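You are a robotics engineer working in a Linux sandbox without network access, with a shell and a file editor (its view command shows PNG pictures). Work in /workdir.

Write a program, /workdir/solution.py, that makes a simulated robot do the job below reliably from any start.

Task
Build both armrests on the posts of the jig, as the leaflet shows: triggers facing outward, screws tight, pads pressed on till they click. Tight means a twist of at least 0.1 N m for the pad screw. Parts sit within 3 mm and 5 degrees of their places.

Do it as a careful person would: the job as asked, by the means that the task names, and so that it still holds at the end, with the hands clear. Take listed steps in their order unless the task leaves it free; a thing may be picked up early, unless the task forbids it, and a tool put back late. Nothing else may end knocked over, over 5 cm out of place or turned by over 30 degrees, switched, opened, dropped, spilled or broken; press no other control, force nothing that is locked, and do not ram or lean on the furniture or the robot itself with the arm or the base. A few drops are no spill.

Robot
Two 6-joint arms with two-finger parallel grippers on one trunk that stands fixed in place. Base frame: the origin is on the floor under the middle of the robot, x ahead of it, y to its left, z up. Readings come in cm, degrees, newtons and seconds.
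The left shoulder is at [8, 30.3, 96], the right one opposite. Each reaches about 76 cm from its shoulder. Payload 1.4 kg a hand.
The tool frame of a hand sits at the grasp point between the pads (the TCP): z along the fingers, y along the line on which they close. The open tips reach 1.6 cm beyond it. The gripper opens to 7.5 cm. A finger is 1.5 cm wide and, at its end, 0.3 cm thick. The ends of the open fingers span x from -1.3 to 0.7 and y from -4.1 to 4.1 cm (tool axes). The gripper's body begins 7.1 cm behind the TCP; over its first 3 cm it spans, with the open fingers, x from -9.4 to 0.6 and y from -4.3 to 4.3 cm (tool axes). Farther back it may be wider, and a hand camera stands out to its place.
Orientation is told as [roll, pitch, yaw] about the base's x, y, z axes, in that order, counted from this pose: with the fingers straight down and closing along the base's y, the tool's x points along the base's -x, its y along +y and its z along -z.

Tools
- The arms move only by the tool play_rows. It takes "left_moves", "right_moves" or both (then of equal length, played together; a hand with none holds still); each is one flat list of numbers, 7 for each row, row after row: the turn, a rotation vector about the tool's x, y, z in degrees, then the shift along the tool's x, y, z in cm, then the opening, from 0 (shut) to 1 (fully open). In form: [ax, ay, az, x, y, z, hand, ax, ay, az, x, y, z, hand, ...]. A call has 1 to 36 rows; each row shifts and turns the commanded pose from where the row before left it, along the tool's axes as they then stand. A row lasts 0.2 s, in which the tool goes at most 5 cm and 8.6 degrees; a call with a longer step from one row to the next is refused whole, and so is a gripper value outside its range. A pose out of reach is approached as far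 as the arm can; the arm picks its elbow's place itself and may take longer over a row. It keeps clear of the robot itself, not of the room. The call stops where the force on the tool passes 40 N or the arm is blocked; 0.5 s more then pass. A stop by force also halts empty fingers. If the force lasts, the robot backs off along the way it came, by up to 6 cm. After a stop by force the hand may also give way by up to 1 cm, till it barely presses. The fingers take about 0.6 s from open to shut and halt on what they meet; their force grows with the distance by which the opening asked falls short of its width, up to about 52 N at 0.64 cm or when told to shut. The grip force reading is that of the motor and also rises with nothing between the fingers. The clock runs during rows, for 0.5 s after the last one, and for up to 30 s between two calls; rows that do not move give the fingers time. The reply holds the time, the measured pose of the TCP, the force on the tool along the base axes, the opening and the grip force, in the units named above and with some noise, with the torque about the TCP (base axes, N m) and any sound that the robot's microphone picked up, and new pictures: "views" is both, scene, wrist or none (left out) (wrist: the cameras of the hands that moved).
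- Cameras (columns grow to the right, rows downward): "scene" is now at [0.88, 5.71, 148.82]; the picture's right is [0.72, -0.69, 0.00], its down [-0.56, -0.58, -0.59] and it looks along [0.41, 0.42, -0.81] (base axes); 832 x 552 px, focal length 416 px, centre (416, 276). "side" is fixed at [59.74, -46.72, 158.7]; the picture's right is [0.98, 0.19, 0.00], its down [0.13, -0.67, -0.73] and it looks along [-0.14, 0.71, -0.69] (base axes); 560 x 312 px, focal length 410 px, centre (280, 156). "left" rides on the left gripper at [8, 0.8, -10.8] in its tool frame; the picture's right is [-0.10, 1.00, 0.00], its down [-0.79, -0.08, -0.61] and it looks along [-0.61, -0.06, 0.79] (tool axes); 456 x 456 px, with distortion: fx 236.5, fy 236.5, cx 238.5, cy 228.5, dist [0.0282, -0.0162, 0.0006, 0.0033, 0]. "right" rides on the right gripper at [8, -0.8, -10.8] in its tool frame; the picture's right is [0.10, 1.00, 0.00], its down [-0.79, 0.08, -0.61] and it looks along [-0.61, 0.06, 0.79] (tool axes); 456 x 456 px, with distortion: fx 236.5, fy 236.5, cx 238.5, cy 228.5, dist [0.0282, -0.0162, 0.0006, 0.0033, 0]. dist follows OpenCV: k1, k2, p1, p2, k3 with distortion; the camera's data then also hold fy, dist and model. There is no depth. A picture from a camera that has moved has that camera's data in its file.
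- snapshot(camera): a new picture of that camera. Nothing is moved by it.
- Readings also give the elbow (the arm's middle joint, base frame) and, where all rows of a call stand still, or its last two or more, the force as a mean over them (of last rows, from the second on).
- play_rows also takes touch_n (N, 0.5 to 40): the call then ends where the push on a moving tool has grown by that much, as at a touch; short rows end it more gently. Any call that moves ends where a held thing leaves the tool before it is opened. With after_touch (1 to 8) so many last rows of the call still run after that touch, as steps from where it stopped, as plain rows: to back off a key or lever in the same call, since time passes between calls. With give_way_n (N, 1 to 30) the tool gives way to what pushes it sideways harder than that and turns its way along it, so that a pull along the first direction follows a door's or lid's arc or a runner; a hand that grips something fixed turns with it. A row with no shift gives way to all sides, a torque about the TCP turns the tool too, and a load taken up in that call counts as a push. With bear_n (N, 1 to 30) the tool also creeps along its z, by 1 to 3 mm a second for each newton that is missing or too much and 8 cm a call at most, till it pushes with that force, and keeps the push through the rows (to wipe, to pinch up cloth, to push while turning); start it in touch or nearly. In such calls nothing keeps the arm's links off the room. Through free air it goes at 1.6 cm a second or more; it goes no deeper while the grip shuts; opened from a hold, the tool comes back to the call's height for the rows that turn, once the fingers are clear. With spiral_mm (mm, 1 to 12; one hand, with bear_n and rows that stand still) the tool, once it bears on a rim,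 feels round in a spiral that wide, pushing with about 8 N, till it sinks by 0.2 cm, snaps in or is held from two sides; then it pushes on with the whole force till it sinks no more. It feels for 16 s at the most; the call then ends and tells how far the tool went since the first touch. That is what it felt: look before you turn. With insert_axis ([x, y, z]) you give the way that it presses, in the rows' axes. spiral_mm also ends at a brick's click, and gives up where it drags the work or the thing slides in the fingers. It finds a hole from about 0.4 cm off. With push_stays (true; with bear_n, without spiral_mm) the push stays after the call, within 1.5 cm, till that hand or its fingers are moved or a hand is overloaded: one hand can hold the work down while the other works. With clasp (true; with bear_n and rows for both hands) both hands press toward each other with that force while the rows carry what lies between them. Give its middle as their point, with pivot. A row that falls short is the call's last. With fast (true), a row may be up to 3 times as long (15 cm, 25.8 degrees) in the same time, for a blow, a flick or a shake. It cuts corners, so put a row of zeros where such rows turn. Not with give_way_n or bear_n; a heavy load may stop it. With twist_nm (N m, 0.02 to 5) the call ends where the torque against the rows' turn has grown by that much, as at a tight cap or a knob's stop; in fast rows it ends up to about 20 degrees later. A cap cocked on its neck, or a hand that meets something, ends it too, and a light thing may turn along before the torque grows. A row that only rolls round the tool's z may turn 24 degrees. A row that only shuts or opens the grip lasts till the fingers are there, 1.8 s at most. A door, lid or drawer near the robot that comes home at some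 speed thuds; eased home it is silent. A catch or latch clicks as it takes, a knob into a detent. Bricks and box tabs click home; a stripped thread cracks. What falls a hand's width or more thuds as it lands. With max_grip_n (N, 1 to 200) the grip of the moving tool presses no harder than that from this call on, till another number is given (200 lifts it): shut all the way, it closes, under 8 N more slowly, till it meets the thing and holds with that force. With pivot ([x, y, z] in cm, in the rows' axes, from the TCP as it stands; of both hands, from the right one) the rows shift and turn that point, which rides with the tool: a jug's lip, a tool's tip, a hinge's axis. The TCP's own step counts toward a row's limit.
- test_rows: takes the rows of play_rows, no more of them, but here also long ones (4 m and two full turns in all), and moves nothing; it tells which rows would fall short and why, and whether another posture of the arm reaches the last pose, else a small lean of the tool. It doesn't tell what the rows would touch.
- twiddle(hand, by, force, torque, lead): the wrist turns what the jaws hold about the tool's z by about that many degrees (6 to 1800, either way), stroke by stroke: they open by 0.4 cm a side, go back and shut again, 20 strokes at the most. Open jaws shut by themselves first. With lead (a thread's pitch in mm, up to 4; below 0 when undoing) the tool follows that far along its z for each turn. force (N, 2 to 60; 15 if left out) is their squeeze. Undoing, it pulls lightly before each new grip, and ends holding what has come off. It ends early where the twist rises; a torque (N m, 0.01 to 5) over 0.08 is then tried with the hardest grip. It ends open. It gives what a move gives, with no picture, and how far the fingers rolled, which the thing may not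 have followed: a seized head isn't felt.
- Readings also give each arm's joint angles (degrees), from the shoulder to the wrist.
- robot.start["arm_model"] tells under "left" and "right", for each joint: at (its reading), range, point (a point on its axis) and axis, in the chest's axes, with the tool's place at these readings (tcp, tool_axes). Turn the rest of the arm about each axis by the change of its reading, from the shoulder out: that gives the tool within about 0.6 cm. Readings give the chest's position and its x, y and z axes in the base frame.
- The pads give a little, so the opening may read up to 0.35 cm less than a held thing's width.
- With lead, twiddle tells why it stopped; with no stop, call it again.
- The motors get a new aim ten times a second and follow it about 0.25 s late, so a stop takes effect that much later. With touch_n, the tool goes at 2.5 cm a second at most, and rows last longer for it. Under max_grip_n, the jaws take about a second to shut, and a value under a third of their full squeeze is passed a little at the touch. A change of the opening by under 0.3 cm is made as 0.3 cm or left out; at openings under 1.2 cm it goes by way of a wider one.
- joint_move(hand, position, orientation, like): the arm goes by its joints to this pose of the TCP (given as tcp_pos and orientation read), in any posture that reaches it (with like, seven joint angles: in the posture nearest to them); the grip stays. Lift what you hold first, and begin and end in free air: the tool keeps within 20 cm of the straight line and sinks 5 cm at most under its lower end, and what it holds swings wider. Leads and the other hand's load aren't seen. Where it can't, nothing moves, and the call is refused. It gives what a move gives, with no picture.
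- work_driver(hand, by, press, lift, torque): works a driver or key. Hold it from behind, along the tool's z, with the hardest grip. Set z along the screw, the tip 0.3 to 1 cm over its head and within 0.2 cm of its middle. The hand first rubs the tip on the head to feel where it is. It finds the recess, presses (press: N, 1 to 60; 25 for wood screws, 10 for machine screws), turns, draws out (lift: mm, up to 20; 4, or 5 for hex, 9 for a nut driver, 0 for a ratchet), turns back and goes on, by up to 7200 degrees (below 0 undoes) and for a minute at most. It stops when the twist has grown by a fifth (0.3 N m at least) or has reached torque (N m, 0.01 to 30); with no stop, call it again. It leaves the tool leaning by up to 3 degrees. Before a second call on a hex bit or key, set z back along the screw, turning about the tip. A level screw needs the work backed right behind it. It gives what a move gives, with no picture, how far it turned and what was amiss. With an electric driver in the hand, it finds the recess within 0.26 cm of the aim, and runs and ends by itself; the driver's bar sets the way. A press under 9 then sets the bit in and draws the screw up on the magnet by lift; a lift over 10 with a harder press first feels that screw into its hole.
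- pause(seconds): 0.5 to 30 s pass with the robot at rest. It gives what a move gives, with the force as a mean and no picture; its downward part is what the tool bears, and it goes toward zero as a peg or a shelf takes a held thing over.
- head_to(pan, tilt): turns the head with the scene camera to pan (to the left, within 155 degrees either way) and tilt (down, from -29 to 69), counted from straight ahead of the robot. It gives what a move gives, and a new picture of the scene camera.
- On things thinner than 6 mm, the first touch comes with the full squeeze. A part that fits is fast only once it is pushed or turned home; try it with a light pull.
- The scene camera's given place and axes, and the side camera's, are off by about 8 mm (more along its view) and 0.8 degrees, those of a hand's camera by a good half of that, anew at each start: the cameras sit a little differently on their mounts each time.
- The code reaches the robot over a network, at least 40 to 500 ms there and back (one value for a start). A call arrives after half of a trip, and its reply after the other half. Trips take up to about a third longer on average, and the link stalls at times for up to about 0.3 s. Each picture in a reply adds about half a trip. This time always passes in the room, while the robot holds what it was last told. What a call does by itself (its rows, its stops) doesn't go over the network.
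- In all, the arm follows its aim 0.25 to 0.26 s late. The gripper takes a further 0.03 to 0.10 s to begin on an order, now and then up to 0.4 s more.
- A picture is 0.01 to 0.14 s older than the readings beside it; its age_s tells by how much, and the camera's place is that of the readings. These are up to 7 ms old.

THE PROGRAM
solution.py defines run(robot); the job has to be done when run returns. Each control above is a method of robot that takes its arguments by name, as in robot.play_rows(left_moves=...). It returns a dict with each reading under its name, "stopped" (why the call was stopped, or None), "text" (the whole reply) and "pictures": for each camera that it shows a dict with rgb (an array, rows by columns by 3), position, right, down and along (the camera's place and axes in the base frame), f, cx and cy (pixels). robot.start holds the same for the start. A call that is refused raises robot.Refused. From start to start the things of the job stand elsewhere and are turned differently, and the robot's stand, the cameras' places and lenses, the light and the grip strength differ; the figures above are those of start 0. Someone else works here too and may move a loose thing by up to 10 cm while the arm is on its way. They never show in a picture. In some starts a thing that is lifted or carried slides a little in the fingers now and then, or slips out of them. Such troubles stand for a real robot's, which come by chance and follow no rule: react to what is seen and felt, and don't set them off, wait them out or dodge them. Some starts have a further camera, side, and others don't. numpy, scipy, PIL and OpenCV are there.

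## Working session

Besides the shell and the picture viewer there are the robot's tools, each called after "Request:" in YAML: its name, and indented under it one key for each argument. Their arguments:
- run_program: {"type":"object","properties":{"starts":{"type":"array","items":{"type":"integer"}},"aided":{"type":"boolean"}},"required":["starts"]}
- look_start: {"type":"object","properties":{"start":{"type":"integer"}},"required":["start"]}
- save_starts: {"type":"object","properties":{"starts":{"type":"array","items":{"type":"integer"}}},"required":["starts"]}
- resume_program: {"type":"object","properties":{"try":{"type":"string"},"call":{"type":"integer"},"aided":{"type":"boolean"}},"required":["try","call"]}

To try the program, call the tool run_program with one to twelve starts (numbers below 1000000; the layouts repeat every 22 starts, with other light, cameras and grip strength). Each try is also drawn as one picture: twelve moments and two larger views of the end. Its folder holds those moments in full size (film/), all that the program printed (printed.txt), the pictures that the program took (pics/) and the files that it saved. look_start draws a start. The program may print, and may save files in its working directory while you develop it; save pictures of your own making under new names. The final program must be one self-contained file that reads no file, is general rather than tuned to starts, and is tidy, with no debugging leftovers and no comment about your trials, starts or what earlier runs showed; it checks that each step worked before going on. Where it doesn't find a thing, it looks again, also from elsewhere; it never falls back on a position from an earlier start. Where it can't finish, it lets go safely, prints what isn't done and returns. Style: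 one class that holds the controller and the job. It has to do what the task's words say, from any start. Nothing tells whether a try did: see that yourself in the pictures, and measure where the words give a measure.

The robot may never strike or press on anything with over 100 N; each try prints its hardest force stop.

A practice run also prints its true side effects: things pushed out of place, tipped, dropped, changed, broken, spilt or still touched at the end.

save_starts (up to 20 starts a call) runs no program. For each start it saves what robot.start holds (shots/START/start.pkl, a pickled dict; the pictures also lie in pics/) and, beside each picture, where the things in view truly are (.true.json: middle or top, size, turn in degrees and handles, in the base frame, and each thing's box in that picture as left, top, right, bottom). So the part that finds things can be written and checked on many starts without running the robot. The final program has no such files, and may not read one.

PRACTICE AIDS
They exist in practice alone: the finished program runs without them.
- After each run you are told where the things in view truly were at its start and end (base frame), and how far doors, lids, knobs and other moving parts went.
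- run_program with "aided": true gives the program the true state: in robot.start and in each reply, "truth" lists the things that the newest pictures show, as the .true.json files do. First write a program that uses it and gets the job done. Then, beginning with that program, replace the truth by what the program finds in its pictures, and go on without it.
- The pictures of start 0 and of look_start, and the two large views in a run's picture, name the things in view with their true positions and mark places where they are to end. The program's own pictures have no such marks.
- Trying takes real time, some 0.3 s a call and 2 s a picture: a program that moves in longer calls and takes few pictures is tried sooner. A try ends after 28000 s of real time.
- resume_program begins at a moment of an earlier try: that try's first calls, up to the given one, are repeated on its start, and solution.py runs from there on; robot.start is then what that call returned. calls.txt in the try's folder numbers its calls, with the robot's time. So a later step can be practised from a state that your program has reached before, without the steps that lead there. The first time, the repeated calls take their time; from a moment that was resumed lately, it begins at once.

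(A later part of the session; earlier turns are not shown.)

View /workdir/v/b.png

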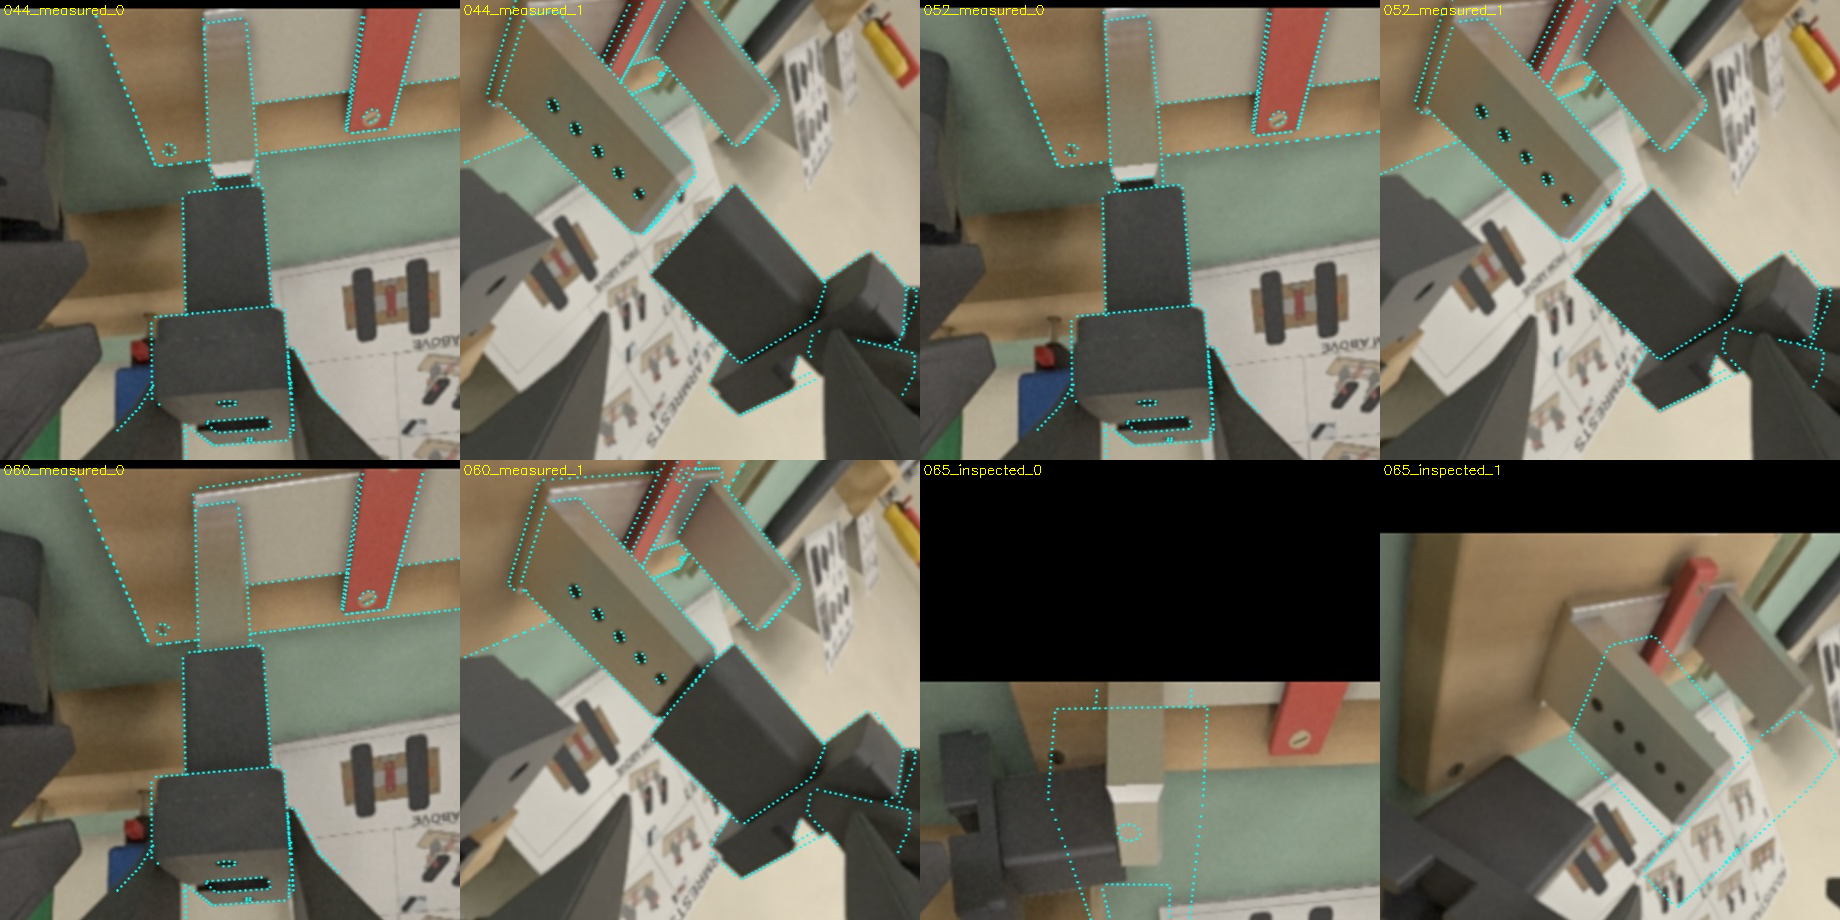

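```bash
cd /workdir && cat > t36.py <<'E'
from dv import *
p='runs/022_start14'
rec=pickle.load(open(p+'/id.pkl','rb'))
A=np.array(rec[0])
for a,r in A[:52]: print('%5.2f'%a[1],' '.join('%6.2f'%x for x in r),'  lag',' '.join('%6.2f'%x for x in a-r))
E
python3 t36.py
```

```text
 0.15  -0.19  -0.53   0.02   0.25   0.56  -0.37   lag   0.27   0.68   0.07  -0.13  -0.45   0.48
 0.30  -0.17  -0.41   0.10   0.28   0.49  -0.24   lag   0.32   0.71   0.08  -0.04  -0.28   0.45
 0.45  -0.02  -0.09   0.22   0.36   0.59   0.04   lag   0.25   0.54   0.05  -0.00  -0.28   0.27
 0.60   0.02  -0.15   0.37   0.21   0.50   0.04   lag   0.28   0.75  -0.01   0.27  -0.08   0.38
 0.75   0.13   0.13   0.25   0.58   0.57   0.08   lag   0.24   0.62   0.20   0.02  -0.05   0.44
 0.90   0.06   0.46   0.32   0.57   0.45  -0.00   lag   0.39   0.44   0.22   0.15   0.18   0.63
 1.05   0.11   0.49   0.47   0.59   0.54   0.07   lag   0.42   0.56   0.16   0.25   0.19   0.66
 1.20   0.26   0.47   0.73   0.51   0.56   0.71   lag   0.34   0.73  -0.01   0.45   0.28   0.13
 1.35   0.47   0.73   0.62   0.63   0.75   0.60   lag   0.20   0.62   0.19   0.45   0.19   0.35
 1.50   0.57   0.87   0.64   1.00   0.80   0.65   lag   0.18   0.63   0.26   0.20   0.25   0.40
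 1.35   0.59   1.04   0.76   1.11   0.83   0.71   lag   0.08   0.31   0.05  -0.03   0.12   0.23
 1.20   0.53   1.03   0.75   1.04   0.76   0.63   lag   0.07   0.17  -0.03  -0.08   0.08   0.21
 1.05   0.51   1.01   0.67   1.14   0.75   0.61   lag   0.02   0.04  -0.04  -0.30  -0.02   0.13
 0.90   0.43   1.02   0.70   0.82   0.75   0.67   lag   0.02  -0.12  -0.16  -0.10  -0.12  -0.04
 0.75   0.36   1.05   0.64   0.89   0.71   0.61   lag   0.02  -0.30  -0.19  -0.29  -0.19  -0.08
 0.60   0.40   1.00   0.66   0.83   0.81   0.67   lag  -0.10  -0.40  -0.30  -0.35  -0.39  -0.25
 0.45   0.27   1.00   0.62   0.92   0.41   0.49   lag  -0.05  -0.55  -0.35  -0.56  -0.10  -0.17
 0.30   0.24   0.95   0.71   0.51   0.35   0.48   lag  -0.09  -0.65  -0.53  -0.27  -0.14  -0.27
 0.15   0.24   0.93   0.68   0.49   0.43   0.52   lag  -0.16  -0.78  -0.59  -0.37  -0.32  -0.41
 0.00   0.25   0.88   0.59   0.42   0.51   0.25   lag  -0.25  -0.88  -0.59  -0.42  -0.51  -0.25
-0.15   0.13   0.71   0.39  -0.21   0.33   0.27   lag  -0.21  -0.86  -0.48   0.09  -0.43  -0.38
-0.30   0.13   0.58   0.46  -0.28   0.28   0.03   lag  -0.28  -0.88  -0.64   0.04  -0.49  -0.24
-0.45   0.06   0.42   0.42  -0.32   0.22   0.03   lag  -0.28  -0.87  -0.69  -0.04  -0.54  -0.34
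-0.60  -0.10   0.36   0.01  -0.28   0.03  -0.30   lag  -0.20  -0.96  -0.37  -0.20  -0.45  -0.12
-0.75  -0.08   0.18  -0.17  -0.24   0.04  -0.28   lag  -0.30  -0.93  -0.28  -0.36  -0.57  -0.25
-0.90  -0.10   0.12  -0.13  -0.39   0.07  -0.28   lag  -0.35  -1.02  -0.41  -0.33  -0.70  -0.35
-1.05  -0.38  -0.07  -0.13  -0.59  -0.69  -0.46   lag  -0.15  -0.98  -0.50  -0.25  -0.05  -0.27
-1.20  -0.42  -0.15  -0.15  -0.83  -0.63  -0.46   lag  -0.18  -1.05  -0.57  -0.13  -0.21  -0.38
-1.35  -0.46  -0.43  -0.25  -1.03  -0.66  -0.47   lag  -0.21  -0.92  -0.56  -0.05  -0.28  -0.47
-1.50  -0.53  -0.50  -0.31  -1.06  -0.72  -0.86   lag  -0.22  -1.00  -0.59  -0.14  -0.33  -0.19
-1.35  -0.56  -0.54  -0.30  -1.11  -0.81  -0.84   lag  -0.11  -0.81  -0.51   0.03  -0.14  -0.11
-1.20  -0.45  -0.62  -0.42  -1.05  -0.64  -0.76   lag  -0.15  -0.58  -0.30   0.09  -0.20  -0.08
-1.05  -0.40  -0.62  -0.40  -1.06  -0.67  -0.80   lag  -0.13  -0.43  -0.23   0.22  -0.07   0.07
-0.90  -0.40  -0.59  -0.43  -0.99  -0.71  -0.69   lag  -0.05  -0.31  -0.11   0.27   0.08   0.06
-0.75  -0.37  -0.63  -0.31  -1.09  -0.69  -0.66   lag  -0.01  -0.12  -0.14   0.49   0.16   0.14
-0.60  -0.29  -0.61  -0.30  -0.94  -0.54  -0.64   lag  -0.01   0.01  -0.06   0.46   0.12   0.22
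-0.45  -0.30  -0.57  -0.28  -0.62  -0.60  -0.49   lag   0.08   0.12   0.01   0.26   0.29   0.17
-0.30  -0.28  -0.58  -0.26  -0.63  -0.59  -0.47   lag   0.13   0.28   0.08   0.39   0.38   0.26
-0.15  -0.28  -0.54  -0.21  -0.56  -0.59  -0.34   lag   0.20   0.39   0.12   0.44   0.48   0.23
 0.00  -0.17  -0.58   0.00  -0.69  -0.12  -0.24   lag   0.17   0.58  -0.00   0.69   0.12   0.24
 0.15  -0.13  -0.32   0.04  -0.31  -0.04  -0.27   lag   0.20   0.47   0.05   0.43   0.15   0.37
 0.30  -0.12  -0.25  -0.02  -0.24  -0.09   0.13   lag   0.27   0.55   0.20   0.48   0.30   0.08
 0.45   0.02  -0.05   0.06   0.37   0.06   0.15   lag   0.21   0.50   0.21  -0.01   0.26   0.17
 0.60   0.10   0.05  -0.02   0.47   0.08   0.14   lag   0.20   0.55   0.38   0.01   0.34   0.28
 0.75   0.24   0.14   0.30   0.31   0.49   0.34   lag   0.14   0.61   0.15   0.29   0.03   0.19
 0.90   0.25   0.42   0.32   0.43   0.53   0.37   lag   0.20   0.48   0.22   0.29   0.10   0.26
 1.05   0.25   0.62   0.41   0.43   0.51   0.38   lag   0.27   0.43   0.22   0.41   0.22   0.35
 1.20   0.42   0.72   0.57   0.67   0.77   0.64   lag   0.18   0.48   0.15   0.29   0.07   0.20
 1.35   0.46   0.77   0.77   0.59   0.75   0.67   lag   0.22   0.58   0.04   0.49   0.20   0.28
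 1.50   0.49   1.10   0.76   1.09   0.77   0.61   lag   0.26   0.40   0.14   0.11   0.28   0.44
 1.50   0.50   1.12   0.76   1.06   0.78   0.63   lag   0.25   0.38   0.14   0.14   0.27   0.42
 0.00   0.21   1.06   0.50   0.46   0.52   0.23   lag  -0.21  -1.06  -0.50  -0.46  -0.52  -0.23
```

```bash
cd /workdir && cat > t37.py <<'E'
from dv import *
L=pickle.load(open('runs/021_start14/log.pkl','rb'))
for i in range(44,64):
    c,k,d,s=L[i]
    if c=='play_rows':
        a=s['left'];print(i,len(k.get('left_moves',[]))//7,d['left_tcp_pos'],d['left_orientation'],d['left_joint angles'],'aim-read',fmt(a['aim']-a['read']),d['left_wrist_force'])
print(L[61][2]['text'])
E
python3 t37.py
```

```text
45 1 [52.83, -5.09, 92.22] [-0.2, -40.0, 0.6] [41.6, 56.3, 0.0, 39.7, 52.0, 115.4, 34.7] aim-read [0.11 -0.32 0.11 -0.93 0.86 0.01] [2.3, -3.5, 0.8]
46 1 [52.84, -4.87, 92.04] [0.6, -39.7, -0.2] [41.5, 56.3, 0.0, 39.9, 52.2, 115.4, 34.2] aim-read [0.14 -0.52 -0.13 -0.81 0.77 -0.22] [-2.8, 1.9, -1.6]
47 1 [52.92, -4.81, 92.21] [0.3, -40.0, 0.6] [41.5, 56.4, 0.0, 39.5, 52.4, 115.8, 34.7] aim-read [0.03 -0.19 -0.57 -0.51 0.58 0.56] [-6.7, 6.8, -3.4]
48 1 [53.03, -4.78, 92.58] [-0.2, -40.1, 1.4] [41.3, 56.3, 0.0, 38.9, 52.8, 115.7, 35.1] aim-read [0.12 -0.59 1.07 -1.41 0.26 0.39] [4.1, -4.9, 1.3]
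49 1 [52.95, -4.69, 92.2] [-0.2, -39.5, 1.8] [41.2, 56.8, 0.0, 38.5, 53.4, 115.6, 35.7] aim-read [0.09 0.56 -0.14 -0.89 -0.08 -0.02] [-6.7, 6.7, -2.3]
50 1 [53.09, -4.85, 92.57] [-0.3, -39.8, 1.3] [41.2, 57.3, 0.0, 37.0, 54.0, 115.4, 35.1] aim-read [-0.02 -0.74 1.24 -1.88 -0.27 -0.60] [-8.8, 9.1, -2.8]
53 1 [53.05, -5.06, 91.69] [0.0, -38.6, 0.6] [41.2, 59.3, 0.0, 34.6, 55.4, 114.6, 35.0] aim-read [0.04 -0.91 2.01 -1.73 -0.34 -0.32] [-7.7, 6.1, -3.2]
54 1 [52.91, -4.94, 91.98] [-1.4, -39.4, 1.0] [41.1, 55.4, 0.0, 41.7, 50.6, 114.1, 34.6] aim-read [0.13 -1.87 1.44 -1.68 0.07 -0.31] [3.7, -3.3, -0.6]
55 1 [52.89, -4.87, 91.88] [-1.1, -39.3, 0.5] [41.0, 55.2, 0.0, 42.3, 50.3, 113.9, 34.1] aim-read [0.04 -0.22 -0.60 -0.31 -0.24 -0.30] [-1.0, 0.4, -1.0]
56 1 [52.91, -4.88, 91.9] [-1.5, -39.3, 1.2] [41.0, 55.2, 0.0, 42.3, 50.3, 114.0, 34.7] aim-read [0.03 -0.35 -0.14 -0.58 0.21 0.60] [0.9, -2.7, -1.4]
57 1 [52.94, -4.9, 91.93] [-1.9, -39.3, 1.3] [40.9, 55.1, 0.0, 42.4, 50.1, 113.7, 34.6] aim-read [0.09 -0.07 -0.68 -0.08 -0.02 0.09] [8.2, -8.0, 0.4]
58 1 [52.92, -4.85, 91.83] [-1.5, -39.2, 0.7] [40.9, 55.2, 0.0, 42.5, 50.0, 113.6, 34.2] aim-read [0.01 -0.36 -0.34 -0.48 -0.31 -0.45] [-0.8, -1.6, -1.0]
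61 23 [55.1, -6.49, 91.37] [-8.6, -47.9, 7.3] [41.6, 52.2, 0.0, 53.9, 32.0, 117.1, 34.5] aim-read [0.27 3.74 2.59 2.67 -1.87 0.80] [1.1, -1.7, 9.6]
62 3 [54.51, -6.23, 89.2] [-7.1, -45.4, 6.3] [41.5, 53.4, 0.0, 55.0, 32.5, 116.1, 35.4] aim-read [0.36 2.49 1.48 2.23 -0.96 -0.05] [0.6, -1.2, 4.6]
63 7 [54.71, -5.64, 92.33] [-6.8, -45.1, 6.6] [41.0, 52.9, 0.0, 48.7, 39.7, 116.1, 35.5] aim-read [0.03 1.04 -1.21 0.89 0.10 -0.00] [-4.0, 3.4, -1.0]
time_s: 158.9
left_tcp_pos: [55.1, -6.49, 91.37]
left_orientation: [-8.6, -47.9, 7.3]
left_wrist_force: [1.1, -1.7, 9.6]
left_mean force: [1.05, -1.65, 9.8]
left_moment: [0.16, 0.08, -0.02]
left_opening: 3.76
left_grasp_force: 50.8
left_joint angles: [41.6, 52.2, 0.0, 53.9, 32.0, 117.1, 34.5]
left_elbow: [23.1, 14.79, 112.19]
right_tcp_pos: [53.03, -11.66, 88.5]
right_orientation: [75.8, -38.9, -9.5]
right_wrist_force: [-0.8, -0.6, 1.0]
right_mean force: [-0.25, -0.44, 1.32]
right_moment: [-0.03, 0.01, -0.02]
right_opening: 7.5
right_grasp_force: 0.2
right_joint angles: [2.9, 43.8, 0.0, 102.9, -28.7, 24.0, 24.3]
right_elbow: [26.21, -29.0, 115.1]
left joints allow a turn about the tool's z of: [150.0, -80.0]
chest position: [-0.02, 0.01, 96.01]
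chest axes: [[1.0, 0.0, 0.0002], [0.0, 1.0, 0.0], [-0.0002, 0.0, 1.0]]
head pan, tilt: [-2.3, 55.0]
```

```bash
cd /workdir && cat > x6.py <<'E'
from devb import *
def run(robot):
    D=Dev(robot);D.things=[zone(np.eye(4),(10,100,-100,100,0,TABLE+8))];L,R=D.arms.values();out={}
    D.park(R);L.opening=4;rng=np.random.default_rng(1)
    s=np.array([1,1,1,-1,1,1.]);play=FRICTION_PLAY
    for qi,q in enumerate(([20,20,100,25,63,-37],[30,38,58,50,114,34])):
        q=np.array(q,float);D.play(L,[q],hold=3)
        for B in (.5,1.2):
            for rows in (1,3):
                rec=[]
                for k in range(8):
                    t=q+rng.normal(0,.12,6);a=t+s*play;b=t-s*(play+B*np.array([.6,.6,.6,1,1,1]))
                    D.play(L,[b,b]+list(np.linspace(b,a,rows+1)[1:]))
                    r1=L.read.copy();p1=L.read_pose.copy()
                    D.play(L,[a-.7*s*play]);r2=L.read.copy();p2=L.read_pose.copy()
                    rec.append((t,r1,p1,r2,p2))
                out[qi,B,rows]=rec
    pickle.dump(out,open('id.pkl','wb'))
E
cat solution.py
```

```text
import sys;sys.path.insert(0,'/workdir')
from x6 import run
```

Request:
run_program:
  starts: [14,5]
  aided: true

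```text
start 14: the program ran to its end; ended at 152 s after 131 calls; force stops 0; side effects: none; picture: runs/023_start14/film.png
truly, at the start (base frame, cm): arm column middle [54.2, 31.7, 78.2], turned -125.0 degrees; height trigger middle [42.3, 20.0, 74.8], turned -30.0 degrees; trigger spring middle [31.6, 13.2, 74.9], turned 105.0 degrees; pad plate middle [57.7, 21.4, 74.5], turned -102.0 degrees; arm column middle [57.4, -16.2, 78.2], turned 69.0 degrees; height trigger middle [43.8, -16.8, 74.8], turned 89.0 degrees; trigger spring middle [41.7, -26.1, 74.9], turned -49.0 degrees; pad plate middle [54.7, -25.4, 74.5], turned -86.0 degrees; pad screw middle [66.5, 13.4, 74.4], turned -91.0 degrees; pad screw middle [43.6, 14.0, 74.4], turned 78.0 degrees; arm pad middle [55.8, 49.9, 75.4], turned -115.0 degrees; pad screw middle [38.6, -12.0, 74.4], turned -152.0 degrees; arm pad middle [40.0, -36.8, 75.4], turned 82.0 degrees; short gas lift middle [36.6, 76.5, 84.1], turned -90.0 degrees; edge strip middle [54.1, -44.0, 74.4], turned -90.0 degrees; back slat middle [55.6, -49.0, 75.4], turned 0.0 degrees
truly, at the end (base frame, cm): arm column middle [54.2, 31.7, 78.2], turned -125.0 degrees; height trigger middle [42.3, 20.0, 74.8], turned -30.0 degrees; trigger spring middle [31.6, 13.2, 74.9], turned 105.0 degrees; pad plate middle [57.7, 21.4, 74.5], turned -102.0 degrees; arm column middle [57.4, -16.2, 78.2], turned 69.0 degrees; height trigger middle [43.8, -16.8, 74.8], turned 89.0 degrees; trigger spring middle [41.7, -26.1, 74.9], turned -49.0 degrees; pad plate middle [54.7, -25.4, 74.5], turned -86.0 degrees; pad screw middle [43.6, 14.0, 74.4], turned 78.0 degrees; arm pad middle [55.8, 49.9, 75.4], turned -115.0 degrees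; arm pad middle [40.0, -36.8, 75.4], turned 82.0 degrees; electric cross screwdriver middle [70.0, -13.8, 89.9], turned -90.0 degrees; electric cross screwdriver shaft middle [70.1, -13.8, 79.5], turned to 0.0 degrees (shut 0.0, open 360.0); leaflet middle [83.1, 18.0, 87.3], turned -82.0 degrees; cross screwdriver middle [70.0, -22.3, 84.1], turned -90.0 degrees
truly, parts that move: electric cross screwdriver shaft turns from 0 (shut) to 360 (open) degrees: 0 at the start, 0 to 0 on the way, 0 at the end

start 5: the program ran to its end; ended at 195 s after 131 calls; force stops 0; side effects: none; picture: runs/023_start5/film.png
truly, at the start (base frame, cm): arm column middle [62.7, 13.8, 78.2], turned -138.0 degrees; height trigger middle [36.3, -14.2, 74.8], turned 18.0 degrees; trigger spring middle [51.9, 10.8, 74.9], turned -79.0 degrees; pad plate middle [57.0, 24.2, 74.5], turned -91.0 degrees; arm column middle [65.3, -2.9, 78.2], turned 135.0 degrees; height trigger middle [33.1, 9.4, 74.8], turned 13.0 degrees; trigger spring middle [35.9, -2.9, 74.9], turned 17.0 degrees; pad plate middle [42.1, -26.4, 74.5], turned -65.0 degrees; pad screw middle [44.3, 17.0, 74.4], turned -82.0 degrees; pad screw middle [56.4, -26.9, 74.4], turned -128.0 degrees; arm pad middle [44.7, 39.8, 75.4], turned -38.0 degrees; pad screw middle [49.8, -18.3, 74.4], turned 1.0 degrees; pad screw middle [46.5, -6.1, 74.4], turned -131.0 degrees; arm pad middle [63.1, -43.1, 75.4], turned -90.0 degrees; edge strip middle [54.1, -49.0, 74.4], turned -90.0 degrees; back slat middle [55.6, -54.0, 75.4], turned 0.0 degrees
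truly, at the end (base frame, cm): arm column middle [62.7, 13.8, 78.2], turned -138.0 degrees; height trigger middle [36.3, -14.2, 74.8], turned 18.0 degrees; trigger spring middle [51.9, 10.8, 74.9], turned -79.0 degrees; pad plate middle [57.0, 24.2, 74.5], turned -91.0 degrees; arm column middle [65.3, -2.9, 78.2], turned 135.0 degrees; height trigger middle [33.1, 9.4, 74.8], turned 13.0 degrees; trigger spring middle [35.9, -2.9, 74.9], turned 17.0 degrees; pad plate middle [42.1, -26.4, 74.5], turned -65.0 degrees; pad screw middle [44.3, 17.0, 74.4], turned -82.0 degrees; pad screw middle [56.4, -26.9, 74.4], turned -128.0 degrees; arm pad middle [44.7, 39.8, 75.4], turned -38.0 degrees; pad screw middle [49.8, -18.3, 74.4], turned 1.0 degrees; pad screw middle [46.5, -6.1, 74.4], turned -131.0 degrees; arm pad middle [63.1, -43.1, 75.4], turned -90.0 degrees; electric cross screwdriver middle [70.0, -18.8, 89.9], turned -90.0 degrees; leaflet middle [83.8, 12.6, 87.3], turned -92.0 degrees
```

```bash
cd /workdir && cat > t38.py <<'E'
from dv import *
arm=Record(side=1,base=shift(6,30,96))
for p in sorted(glob.glob('runs/023_*')):
    for key,rec in pickle.load(open(p+'/id.pkl','rb')).items():
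        t,r1,p1,r2,p2=map(np.array,zip(*rec[1:]))
        e=r1-t;pe=p1[:,:3,3]-forward(arm,t)[:,:3,3];m=p2[:,:3,3]-p1[:,:3,3]
        print(key,'mean',fmt(e.mean(0)),'sd',fmt(e.std(0)),'tip sd',fmt(pe.std(0)),'relax',fmt(m.mean(0)),fmt(m.std(0)))
E
python3 t38.py
```

```text
(0, 0.5, 1) mean [0.02 0.10 -0.02 -0.35 0.02 -0.09] sd [0.08 0.07 0.07 0.15 0.18 0.09] tip sd [0.06 0.04 0.07] relax [-0.02 0.07 -0.02] [0.06 0.05 0.04]
(0, 0.5, 3) mean [0.10 0.26 0.12 -0.41 0.14 0.08] sd [0.05 0.13 0.08 0.30 0.16 0.12] tip sd [0.08 0.06 0.14] relax [0.02 0.06 0.01] [0.02 0.03 0.03]
(0, 1.2, 1) mean [-0.08 0.13 -0.12 -0.53 0.06 0.00] sd [0.11 0.07 0.18 0.33 0.20 0.16] tip sd [0.10 0.04 0.09] relax [-0.01 0.00 -0.02] [0.04 0.06 0.06]
(0, 1.2, 3) mean [-0.02 0.46 -0.10 -0.52 0.02 0.05] sd [0.05 0.11 0.16 0.26 0.11 0.15] tip sd [0.08 0.05 0.08] relax [-0.02 0.04 -0.02] [0.07 0.04 0.05]
(1, 0.5, 1) mean [-0.02 0.23 -0.05 -0.53 0.06 0.03] sd [0.07 0.11 0.29 0.24 0.16 0.08] tip sd [0.06 0.07 0.08] relax [-0.05 0.09 -0.04] [0.05 0.04 0.09]
(1, 0.5, 3) mean [0.01 0.55 -0.40 -0.08 0.02 0.08] sd [0.05 0.16 0.33 0.29 0.08 0.11] tip sd [0.03 0.06 0.13] relax [-0.02 0.06 -0.01] [0.05 0.04 0.04]
(1, 1.2, 1) mean [-0.10 0.52 -0.84 0.07 0.14 0.15] sd [0.06 0.15 0.37 0.46 0.15 0.15] tip sd [0.07 0.05 0.07] relax [-0.05 0.00 -0.11] [0.05 0.05 0.10]
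(1, 1.2, 3) mean [-0.08 0.49 -0.69 0.20 0.06 0.07] sd [0.08 0.09 0.27 0.29 0.11 0.10] tip sd [0.06 0.08 0.12] relax [-0.04 0.05 -0.02] [0.04 0.07 0.05]
(0, 0.5, 1) mean [0.03 0.07 -0.17 -0.01 0.15 0.01] sd [0.08 0.06 0.11 0.32 0.11 0.10] tip sd [0.09 0.06 0.07] relax [0.02 0.05 0.01] [0.05 0.04 0.04]
(0, 0.5, 3) mean [0.02 0.22 0.05 -0.30 0.18 -0.01] sd [0.06 0.12 0.09 0.18 0.12 0.06] tip sd [0.09 0.04 0.13] relax [-0.01 0.03 0.02] [0.04 0.03 0.02]
(0, 1.2, 1) mean [-0.11 0.04 -0.07 -0.38 0.09 -0.01] sd [0.07 0.06 0.11 0.32 0.14 0.10] tip sd [0.12 0.06 0.08] relax [-0.07 -0.02 -0.05] [0.09 0.06 0.08]
(0, 1.2, 3) mean [-0.08 0.17 -0.17 -0.25 0.00 0.10] sd [0.09 0.11 0.15 0.18 0.12 0.09] tip sd [0.09 0.06 0.11] relax [-0.00 0.02 -0.03] [0.02 0.03 0.08]
(1, 0.5, 1) mean [0.07 0.48 -0.37 -0.18 0.11 0.03] sd [0.06 0.18 0.32 0.30 0.15 0.11] tip sd [0.06 0.08 0.18] relax [0.02 0.09 0.05] [0.04 0.07 0.09]
(1, 0.5, 3) mean [0.05 0.57 -0.55 -0.10 0.10 0.03] sd [0.08 0.18 0.16 0.22 0.08 0.10] tip sd [0.03 0.08 0.16] relax [-0.03 0.10 0.04] [0.04 0.07 0.08]
(1, 1.2, 1) mean [-0.09 0.44 -0.74 0.31 0.14 0.15] sd [0.11 0.20 0.43 0.42 0.18 0.14] tip sd [0.14 0.04 0.09] relax [0.04 -0.02 0.02] [0.07 0.05 0.15]
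(1, 1.2, 3) mean [-0.09 0.47 -0.90 0.30 0.14 0.06] sd [0.06 0.13 0.34 0.31 0.17 0.10] tip sd [0.06 0.04 0.18] relax [-0.02 0.02 -0.02] [0.02 0.07 0.09]
```

```bash
cd /workdir && cat > t37.py <<'E'
from dv import *
L=pickle.load(open('runs/021_start14/log.pkl','rb'))
for i in range(42,62):
    c,k,d,s=L[i]
    if 'right_tcp_pos' in d: print(i,c,d['right_tcp_pos'],d['right_orientation'],d['right_joint angles'],fmt(s['right']['read']),[ (p['position'],p['along']) for n,p in d.get('pictures',{}).items() if n=='right'])
E
python3 t37.py
```

```text
42 play_rows [53.09, -11.69, 88.62] [75.8, -39.1, -9.6] [2.9, 43.7, 0.0, 102.8, -28.6, 24.0, 24.3] [2.88 44 103 -29 24 24] []
45 play_rows [53.09, -11.69, 88.61] [75.8, -39.0, -9.6] [2.9, 43.7, 0.0, 102.8, -28.7, 24.0, 24.3] [2.87 44 103 -29 24 24] []
46 play_rows [53.08, -11.69, 88.6] [75.8, -39.0, -9.6] [2.9, 43.7, 0.0, 102.8, -28.7, 24.0, 24.3] [2.88 44 103 -29 24 24] []
47 play_rows [53.08, -11.68, 88.6] [75.8, -39.0, -9.6] [2.9, 43.7, 0.0, 102.8, -28.7, 24.0, 24.3] [2.89 44 103 -29 24 24] []
48 play_rows [53.08, -11.69, 88.59] [75.8, -39.0, -9.6] [2.9, 43.7, 0.0, 102.8, -28.7, 24.0, 24.3] [2.88 44 103 -29 24 24] []
49 play_rows [53.07, -11.68, 88.59] [75.8, -39.0, -9.6] [2.9, 43.7, 0.0, 102.8, -28.7, 24.0, 24.3] [2.89 44 103 -29 24 24] []
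50 play_rows [53.07, -11.68, 88.58] [75.8, -39.0, -9.6] [2.9, 43.7, 0.0, 102.8, -28.7, 24.0, 24.3] [2.89 44 103 -29 24 24] []
53 play_rows [53.07, -11.68, 88.57] [75.8, -39.0, -9.6] [2.9, 43.7, 0.0, 102.8, -28.7, 24.0, 24.3] [2.89 44 103 -29 24 24] []
54 play_rows [53.06, -11.68, 88.57] [75.8, -39.0, -9.6] [2.9, 43.7, 0.0, 102.8, -28.7, 24.0, 24.3] [2.89 44 103 -29 24 24] []
55 play_rows [53.06, -11.67, 88.55] [75.8, -39.0, -9.6] [2.9, 43.7, 0.0, 102.8, -28.7, 24.0, 24.3] [2.90 44 103 -29 24 24] []
56 play_rows [53.06, -11.67, 88.55] [75.8, -39.0, -9.6] [2.9, 43.7, 0.0, 102.8, -28.7, 24.0, 24.3] [2.90 44 103 -29 24 24] []
57 play_rows [53.05, -11.67, 88.54] [75.8, -39.0, -9.6] [2.9, 43.7, 0.0, 102.9, -28.7, 24.0, 24.3] [2.90 44 103 -29 24 24] []
58 play_rows [53.05, -11.67, 88.54] [75.8, -39.0, -9.6] [2.9, 43.7, 0.0, 102.9, -28.7, 24.0, 24.3] [2.90 44 103 -29 24 24] []
61 play_rows [53.03, -11.66, 88.5] [75.8, -38.9, -9.5] [2.9, 43.8, 0.0, 102.9, -28.7, 24.0, 24.3] [2.91 44 103 -29 24 24] []
```

```bash
cd /workdir && cat > t37.py <<'E'
from dv import *
L=pickle.load(open('runs/021_start14/log.pkl','rb'))
E=[]
for i in range(1,len(L)):
    c,k,d,s=L[i]
    if c=='play_rows' and 'left_moves' in k:
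        E.append(s['left']['read']-np.delete(d['left_joint angles'],2))
        if 30<i<60: print(i,' '.join('%7.2f'%x for x in s['left']['read']),fmt(E[-1]),fmt(s['left']['aim']-s['left']['read']))
E=np.array(E);print(E.mean(0),E.std(0))
E
python3 t37.py
```

```text
31  -10.65   28.33  101.89   18.94   62.81  -37.20 [0.05 0.03 -0.01 0.04 0.01 0.00] [0.22 -0.83 0.20 -0.47 -0.34 -0.17]
32  -10.29   31.70  106.27   11.85   62.87  -37.14 [0.01 -0.00 0.07 -0.05 0.07 0.06] [0.05 1.03 -0.44 0.04 -0.06 -0.79]
33  -10.39   32.54  106.31   11.27   63.34  -37.50 [0.01 -0.06 0.11 -0.13 -0.06 0.00] [0.09 0.62 -0.04 -0.69 0.42 -0.26]
34  -10.53   32.39  106.19   11.22   63.39  -37.47 [0.07 -0.01 -0.01 0.02 0.09 0.03] [0.14 -0.98 0.12 -0.71 -0.04 -0.03]
35  -10.60   32.44  106.18   10.65   63.35  -37.51 [-0.00 -0.06 -0.02 0.05 0.05 -0.01] [0.07 -0.05 0.01 -0.04 0.04 0.05]
36  -10.55   32.44  106.16   11.48   63.39  -37.52 [0.05 0.04 -0.04 0.08 0.09 -0.02] [-0.06 0.00 0.01 0.04 -0.04 0.01]
37  -10.47   32.40  106.23   10.74   63.40  -37.45 [0.03 -0.00 0.03 -0.06 0.00 0.05] [-0.08 0.04 -0.06 -0.09 -0.01 -0.07]
38  -10.47   32.46  106.15   11.21   63.37  -37.50 [0.03 0.06 -0.05 0.01 -0.03 -0.00] [0.00 -0.07 0.08 0.24 0.04 0.05]
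39  -10.44   32.47  106.17   11.17   63.38  -37.48 [0.06 0.07 -0.03 -0.03 -0.02 0.02] [-0.02 -0.07 0.06 0.38 0.02 0.03]
40  -10.80   27.94  103.01   19.24   63.27  -37.76 [0.00 0.04 0.01 -0.06 0.07 0.04] [-0.31 -1.03 -0.85 -0.05 -1.07 -0.14]
41   41.77   56.23   37.73   53.89  114.68   34.80 [-0.03 -0.07 0.13 -0.11 0.08 -0.00] [-0.10 1.64 -2.41 0.59 0.45 0.40]
45   41.62   56.21   39.85   51.96  115.43   34.75 [0.02 -0.09 0.15 -0.04 0.03 0.05] [0.11 -0.32 0.11 -0.93 0.86 0.01]
46   41.48   56.39   39.77   52.25  115.42   34.20 [-0.02 0.09 -0.13 0.05 0.02 0.00] [0.14 -0.52 -0.13 -0.81 0.77 -0.22]
47   41.45   56.24   39.77   52.25  115.75   34.72 [-0.05 -0.16 0.27 -0.15 -0.05 0.02] [0.03 -0.19 -0.57 -0.51 0.58 0.56]
48   41.33   56.49   38.50   53.14  115.75   35.19 [0.03 0.19 -0.40 0.34 0.05 0.09] [0.12 -0.59 1.07 -1.41 0.26 0.39]
49   41.23   56.84   38.43   53.52  115.56   35.71 [0.03 0.04 -0.07 0.12 -0.04 0.01] [0.09 0.56 -0.14 -0.89 -0.08 -0.02]
50   41.25   57.25   36.98   54.04  115.40   35.11 [0.05 -0.05 -0.02 0.04 0.00 0.01] [-0.02 -0.74 1.24 -1.88 -0.27 -0.60]
53   41.21   59.22   34.76   55.26  114.58   34.96 [0.01 -0.08 0.16 -0.14 -0.02 -0.04] [0.04 -0.91 2.01 -1.73 -0.34 -0.32]
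54   41.08   55.41   41.77   50.58  114.03   34.54 [-0.02 0.01 0.07 -0.02 -0.07 -0.06] [0.13 -1.87 1.44 -1.68 0.07 -0.31]
55   41.04   55.30   42.16   50.36  113.93   34.15 [0.04 0.10 -0.14 0.06 0.03 0.05] [0.04 -0.22 -0.60 -0.31 -0.24 -0.30]
56   41.01   55.31   42.10   50.42  113.96   34.68 [0.01 0.11 -0.20 0.12 -0.04 -0.02] [0.03 -0.35 -0.14 -0.58 0.21 0.60]
57   40.92   55.05   42.57   49.97  113.63   34.59 [0.02 -0.05 0.17 -0.13 -0.07 -0.01] [0.09 -0.07 -0.68 -0.08 -0.02 0.09]
58   40.91   55.07   42.69   49.93  113.58   34.16 [0.01 -0.13 0.19 -0.07 -0.02 -0.04] [0.01 -0.36 -0.34 -0.48 -0.31 -0.45]
[ 0.01  0.01 -0.01  0.01  0.01  0.01] [0.03 0.07 0.12 0.09 0.05 0.04]
```

```bash
cd /workdir && python3 - <<'E'
import re
s=open('src/c_motion.py').read()
s=s.replace("""            fine = inverse(arm.nominal, arm.read_pose)
            read = fine if (abs(fine - coarse) < 1).all() else coarse
""","""            weights = np.array([6, 6, 6, 1, 1, 1])
            misses = to_step(inv(forward(arm.nominal, coarse + NUDGES)) @ arm.read_pose) * weights
            slope = (misses[0] - misses[1:]).T / NUDGES.max()
            read = coarse + np.linalg.solve(slope.T @ slope + np.eye(6), slope.T @ misses[0])
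""")
open('src/c_motion.py','w').write(s)
s=open('src/a_geo.py').read()
s=s.replace("FRICTION_PLAY =","NUDGES = np.vstack([np.zeros(6), 0.01 * np.eye(6)])\nFRICTION_PLAY =").replace("q + np.vstack([np.zeros(6), 0.01 * np.eye(6)])","q + NUDGES")
open('src/a_geo.py','w').write(s)
E
cat > x6.py <<'E'
from devb import *
def run(robot):
    D=Dev(robot);D.things=[zone(np.eye(4),(10,100,-100,100,0,TABLE+8))];L,R=D.arms.values();out={}
    D.park(R);L.opening=4;rng=np.random.default_rng(1)
    W=np.array([0,0,0,1,1,1.])
    for qi,q in enumerate(([20,20,100,25,63,-37],[30,38,58,50,114,34])):
        q=np.array(q,float);D.play(L,[q],hold=3)
        D.play(L,[q+(-1)**k*a*FRICTION_PLAY for k,a in enumerate(np.linspace(2.5,.5,16))]+[q],hold=2)
        for name,amps in (('short',np.linspace(1.1,.4,6)),('long',np.linspace(1.1,.35,12))):
            rec=[]
            for k in range(9):
                t=q+rng.normal(0,.2,6)*W
                D.play(L,[t+(-1)**k*a*W for k,a in enumerate(amps)]+[t],hold=1)
                rec.append((t,L.read.copy(),L.read_pose.copy()))
            out[qi,name]=rec
        for A in (.6,.8,1.1):
            rec=[(q,L.read.copy(),L.read_pose.copy())];bias=(t-L.read)*W
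            for sg in (1,1,1,-1,-1,-1):
                c=q*(1-W)+W*L.read+bias
                D.play(L,[c+sg*A*W,c],hold=1);rec.append((c,L.read.copy(),L.read_pose.copy()))
            out[qi,A]=rec
    pickle.dump(out,open('id.pkl','wb'))
E
cat > t38.py <<'E'
from dv import *
arm=Record(side=1,base=shift(6,30,96))
for p in sorted(glob.glob('runs/024_*')):
    for key,rec in pickle.load(open(p+'/id.pkl','rb')).items():
        t,r1,p1=map(np.array,zip(*rec))
        if isinstance(key[1],str):
            e=r1-t;pe=p1[:,:3,3]-forward(arm,t)[:,:3,3]
            print(key,'mean',fmt(e.mean(0)),'sd',fmt(e.std(0)),'tip sd',fmt(pe.std(0)))
        else: print(key,*[fmt(x) for x in np.diff(r1,axis=0).T[3:]],fmt(np.diff(r1,axis=0).std(0)[:3]))
E
```

```text
(no output)
```

Request:
run_program:
  starts: [14,5]
  aided: true

```text
start 14: the program ran to its end; ended at 163 s after 77 calls; force stops 0; side effects: none; picture: runs/024_start14/film.png
truly, at the start (base frame, cm): arm column middle [54.2, 31.7, 78.2], turned -125.0 degrees; height trigger middle [42.3, 20.0, 74.8], turned -30.0 degrees; trigger spring middle [31.6, 13.2, 74.9], turned 105.0 degrees; pad plate middle [57.7, 21.4, 74.5], turned -102.0 degrees; arm column middle [57.4, -16.2, 78.2], turned 69.0 degrees; height trigger middle [43.8, -16.8, 74.8], turned 89.0 degrees; trigger spring middle [41.7, -26.1, 74.9], turned -49.0 degrees; pad plate middle [54.7, -25.4, 74.5], turned -86.0 degrees; pad screw middle [66.5, 13.4, 74.4], turned -91.0 degrees; pad screw middle [43.6, 14.0, 74.4], turned 78.0 degrees; arm pad middle [55.8, 49.9, 75.4], turned -115.0 degrees; pad screw middle [38.6, -12.0, 74.4], turned -152.0 degrees; arm pad middle [40.0, -36.8, 75.4], turned 82.0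 degrees; short gas lift middle [36.6, 76.5, 84.1], turned -90.0 degrees; edge strip middle [54.1, -44.0, 74.4], turned -90.0 degrees; back slat middle [55.6, -49.0, 75.4], turned 0.0 degrees
truly, at the end (base frame, cm): arm column middle [54.2, 31.7, 78.2], turned -125.0 degrees; height trigger middle [42.3, 20.0, 74.8], turned -30.0 degrees; trigger spring middle [31.6, 13.2, 74.9], turned 105.0 degrees; pad plate middle [57.7, 21.4, 74.5], turned -102.0 degrees; arm column middle [57.4, -16.2, 78.2], turned 69.0 degrees; height trigger middle [43.8, -16.8, 74.8], turned 89.0 degrees; trigger spring middle [41.7, -26.1, 74.9], turned -49.0 degrees; pad plate middle [54.7, -25.4, 74.5], turned -86.0 degrees; pad screw middle [43.6, 14.0, 74.4], turned 78.0 degrees; arm pad middle [55.8, 49.9, 75.4], turned -115.0 degrees; arm pad middle [40.0, -36.8, 75.4], turned 82.0 degrees; electric cross screwdriver middle [70.0, -13.8, 89.9], turned -90.0 degrees; electric cross screwdriver shaft middle [70.1, -13.8, 79.5], turned to 0.0 degrees (shut 0.0, open 360.0); leaflet middle [83.1, 18.0, 87.3], turned -82.0 degrees; cross screwdriver middle [70.0, -22.3, 84.1], turned -90.0 degrees
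truly, parts that move: electric cross screwdriver shaft turns from 0 (shut) to 360 (open) degrees: 0 at the start, 0 to 0 on the way, 0 at the end

start 5: the program ran to its end; ended at 188 s after 77 calls; force stops 0; side effects: none; picture: runs/024_start5/film.png
truly, at the start (base frame, cm): arm column middle [62.7, 13.8, 78.2], turned -138.0 degrees; height trigger middle [36.3, -14.2, 74.8], turned 18.0 degrees; trigger spring middle [51.9, 10.8, 74.9], turned -79.0 degrees; pad plate middle [57.0, 24.2, 74.5], turned -91.0 degrees; arm column middle [65.3, -2.9, 78.2], turned 135.0 degrees; height trigger middle [33.1, 9.4, 74.8], turned 13.0 degrees; trigger spring middle [35.9, -2.9, 74.9], turned 17.0 degrees; pad plate middle [42.1, -26.4, 74.5], turned -65.0 degrees; pad screw middle [44.3, 17.0, 74.4], turned -82.0 degrees; pad screw middle [56.4, -26.9, 74.4], turned -128.0 degrees; arm pad middle [44.7, 39.8, 75.4], turned -38.0 degrees; pad screw middle [49.8, -18.3, 74.4], turned 1.0 degrees; pad screw middle [46.5, -6.1, 74.4], turned -131.0 degrees; arm pad middle [63.1, -43.1, 75.4], turned -90.0 degrees; edge strip middle [54.1, -49.0, 74.4], turned -90.0 degrees; back slat middle [55.6, -54.0, 75.4], turned 0.0 degrees
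truly, at the end (base frame, cm): arm column middle [62.7, 13.8, 78.2], turned -138.0 degrees; height trigger middle [36.3, -14.2, 74.8], turned 18.0 degrees; trigger spring middle [51.9, 10.8, 74.9], turned -79.0 degrees; pad plate middle [57.0, 24.2, 74.5], turned -91.0 degrees; arm column middle [65.3, -2.9, 78.2], turned 135.0 degrees; height trigger middle [33.1, 9.4, 74.8], turned 13.0 degrees; trigger spring middle [35.9, -2.9, 74.9], turned 17.0 degrees; pad plate middle [42.1, -26.4, 74.5], turned -65.0 degrees; pad screw middle [44.3, 17.0, 74.4], turned -82.0 degrees; pad screw middle [56.4, -26.9, 74.4], turned -128.0 degrees; arm pad middle [44.7, 39.8, 75.4], turned -38.0 degrees; pad screw middle [49.8, -18.3, 74.4], turned 1.0 degrees; pad screw middle [46.5, -6.1, 74.4], turned -131.0 degrees; arm pad middle [63.1, -43.1, 75.4], turned -90.0 degrees; electric cross screwdriver middle [70.0, -18.8, 89.9], turned -90.0 degrees; leaflet middle [83.8, 12.6, 87.3], turned -92.0 degrees
```

```bash
cd /workdir && python3 t38.py
```

```text
(0, 'short') mean [-0.07 -0.01 0.09 0.05 -0.08 -0.02] sd [0.02 0.01 0.02 0.14 0.06 0.07] tip sd [0.04 0.03 0.03]
(0, 'long') mean [-0.11 -0.04 0.23 -0.02 -0.20 -0.14] sd [0.05 0.02 0.14 0.11 0.10 0.10] tip sd [0.07 0.04 0.08]
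(0, 0.6) [0.20 0.33 0.09 -0.09 0.05 0.01] [0.28 0.10 0.29 -0.10 -0.19 -0.19] [0.20 0.02 0.19 -0.02 -0.20 -0.11] [0.02 0.02 0.04]
(0, 0.8) [-0.29 -0.23 -0.09 -0.79 -1.05 -0.62] [0.28 -0.00 0.03 -0.23 -0.21 -0.38] [0.04 0.06 0.02 -0.21 -0.17 -0.33] [0.03 0.02 0.05]
(0, 1.1) [2.32 2.55 2.49 1.91 1.41 2.07] [0.70 0.66 0.63 0.28 0.14 0.17] [0.61 0.60 0.62 0.31 0.21 0.27] [0.05 0.03 0.03]
(1, 'short') mean [-0.16 -0.61 1.32 -0.58 -0.18 -0.20] sd [0.03 0.03 0.28 0.24 0.11 0.06] tip sd [0.06 0.05 0.12]
(1, 'long') mean [-0.19 -0.70 1.71 -0.69 -0.21 -0.15] sd [0.04 0.04 0.15 0.13 0.06 0.08] tip sd [0.05 0.05 0.07]
(1, 0.6) [0.16 0.25 0.24 0.06 0.05 0.14] [0.04 -0.01 -0.02 -0.08 -0.03 -0.08] [0.14 0.08 0.05 -0.05 -0.08 -0.07] [0.03 0.04 0.07]
(1, 0.8) [-0.32 -0.39 -0.52 -0.78 -0.60 -0.38] [0.33 0.28 0.29 -0.11 -0.12 -0.05] [0.06 0.11 0.13 -0.33 -0.10 -0.29] [0.07 0.03 0.05]
(1, 1.1) [2.00 1.88 2.33 1.50 2.14 1.95] [-0.00 -0.13 -0.18 -0.59 -0.59 -0.73] [0.60 0.40 0.47 -0.06 0.00 -0.24] [0.02 0.02 0.17]
(0, 'short') mean [-0.03 0.09 -0.09 0.20 -0.06 -0.10] sd [0.03 0.01 0.01 0.17 0.11 0.10] tip sd [0.07 0.02 0.03]
(0, 'long') mean [-0.08 0.05 0.10 0.13 -0.15 -0.26] sd [0.05 0.02 0.13 0.13 0.08 0.08] tip sd [0.07 0.05 0.07]
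(0, 0.6) [-0.05 0.04 0.03 -0.03 -0.11 0.01] [0.11 0.02 0.16 -0.11 0.13 0.11] [0.10 0.13 0.20 -0.13 0.02 -0.12] [0.06 0.02 0.04]
(0, 0.8) [0.27 -0.02 0.01 -0.18 -0.17 -0.14] [-0.18 -0.21 -0.14 -0.56 -0.49 -0.63] [-0.00 0.01 0.12 -0.15 -0.39 -0.49] [0.04 0.04 0.03]
(0, 1.1) [0.52 0.22 0.45 -0.27 -0.35 -0.21] [1.87 1.80 1.88 1.56 1.39 1.34] [0.91 0.99 0.81 0.46 0.43 0.31] [0.07 0.02 0.04]
(1, 'short') mean [-0.15 -0.60 1.22 -0.48 -0.16 -0.26] sd [0.03 0.03 0.22 0.17 0.10 0.08] tip sd [0.04 0.05 0.10]
(1, 'long') mean [-0.13 -0.67 1.39 -0.48 -0.19 -0.18] sd [0.07 0.04 0.16 0.14 0.06 0.08] tip sd [0.05 0.06 0.08]
(1, 0.6) [-0.19 -0.02 -0.01 -0.07 0.00 0.08] [0.12 -0.02 0.22 -0.13 -0.01 -0.08] [-0.00 -0.04 0.04 -0.14 -0.07 -0.11] [0.12 0.02 0.15]
(1, 0.8) [0.14 0.14 -0.05 -0.00 0.17 -0.18] [0.09 0.20 0.11 -0.09 -0.18 -0.24] [0.41 0.41 0.30 0.20 0.18 0.12] [0.07 0.03 0.04]
(1, 1.1) [-0.07 -0.03 0.03 -0.88 -0.48 -0.65] [0.20 0.17 0.23 -0.18 -0.32 -0.30] [-0.92 -0.89 -1.08 -1.43 -1.22 -1.39] [0.07 0.04 0.10]
```

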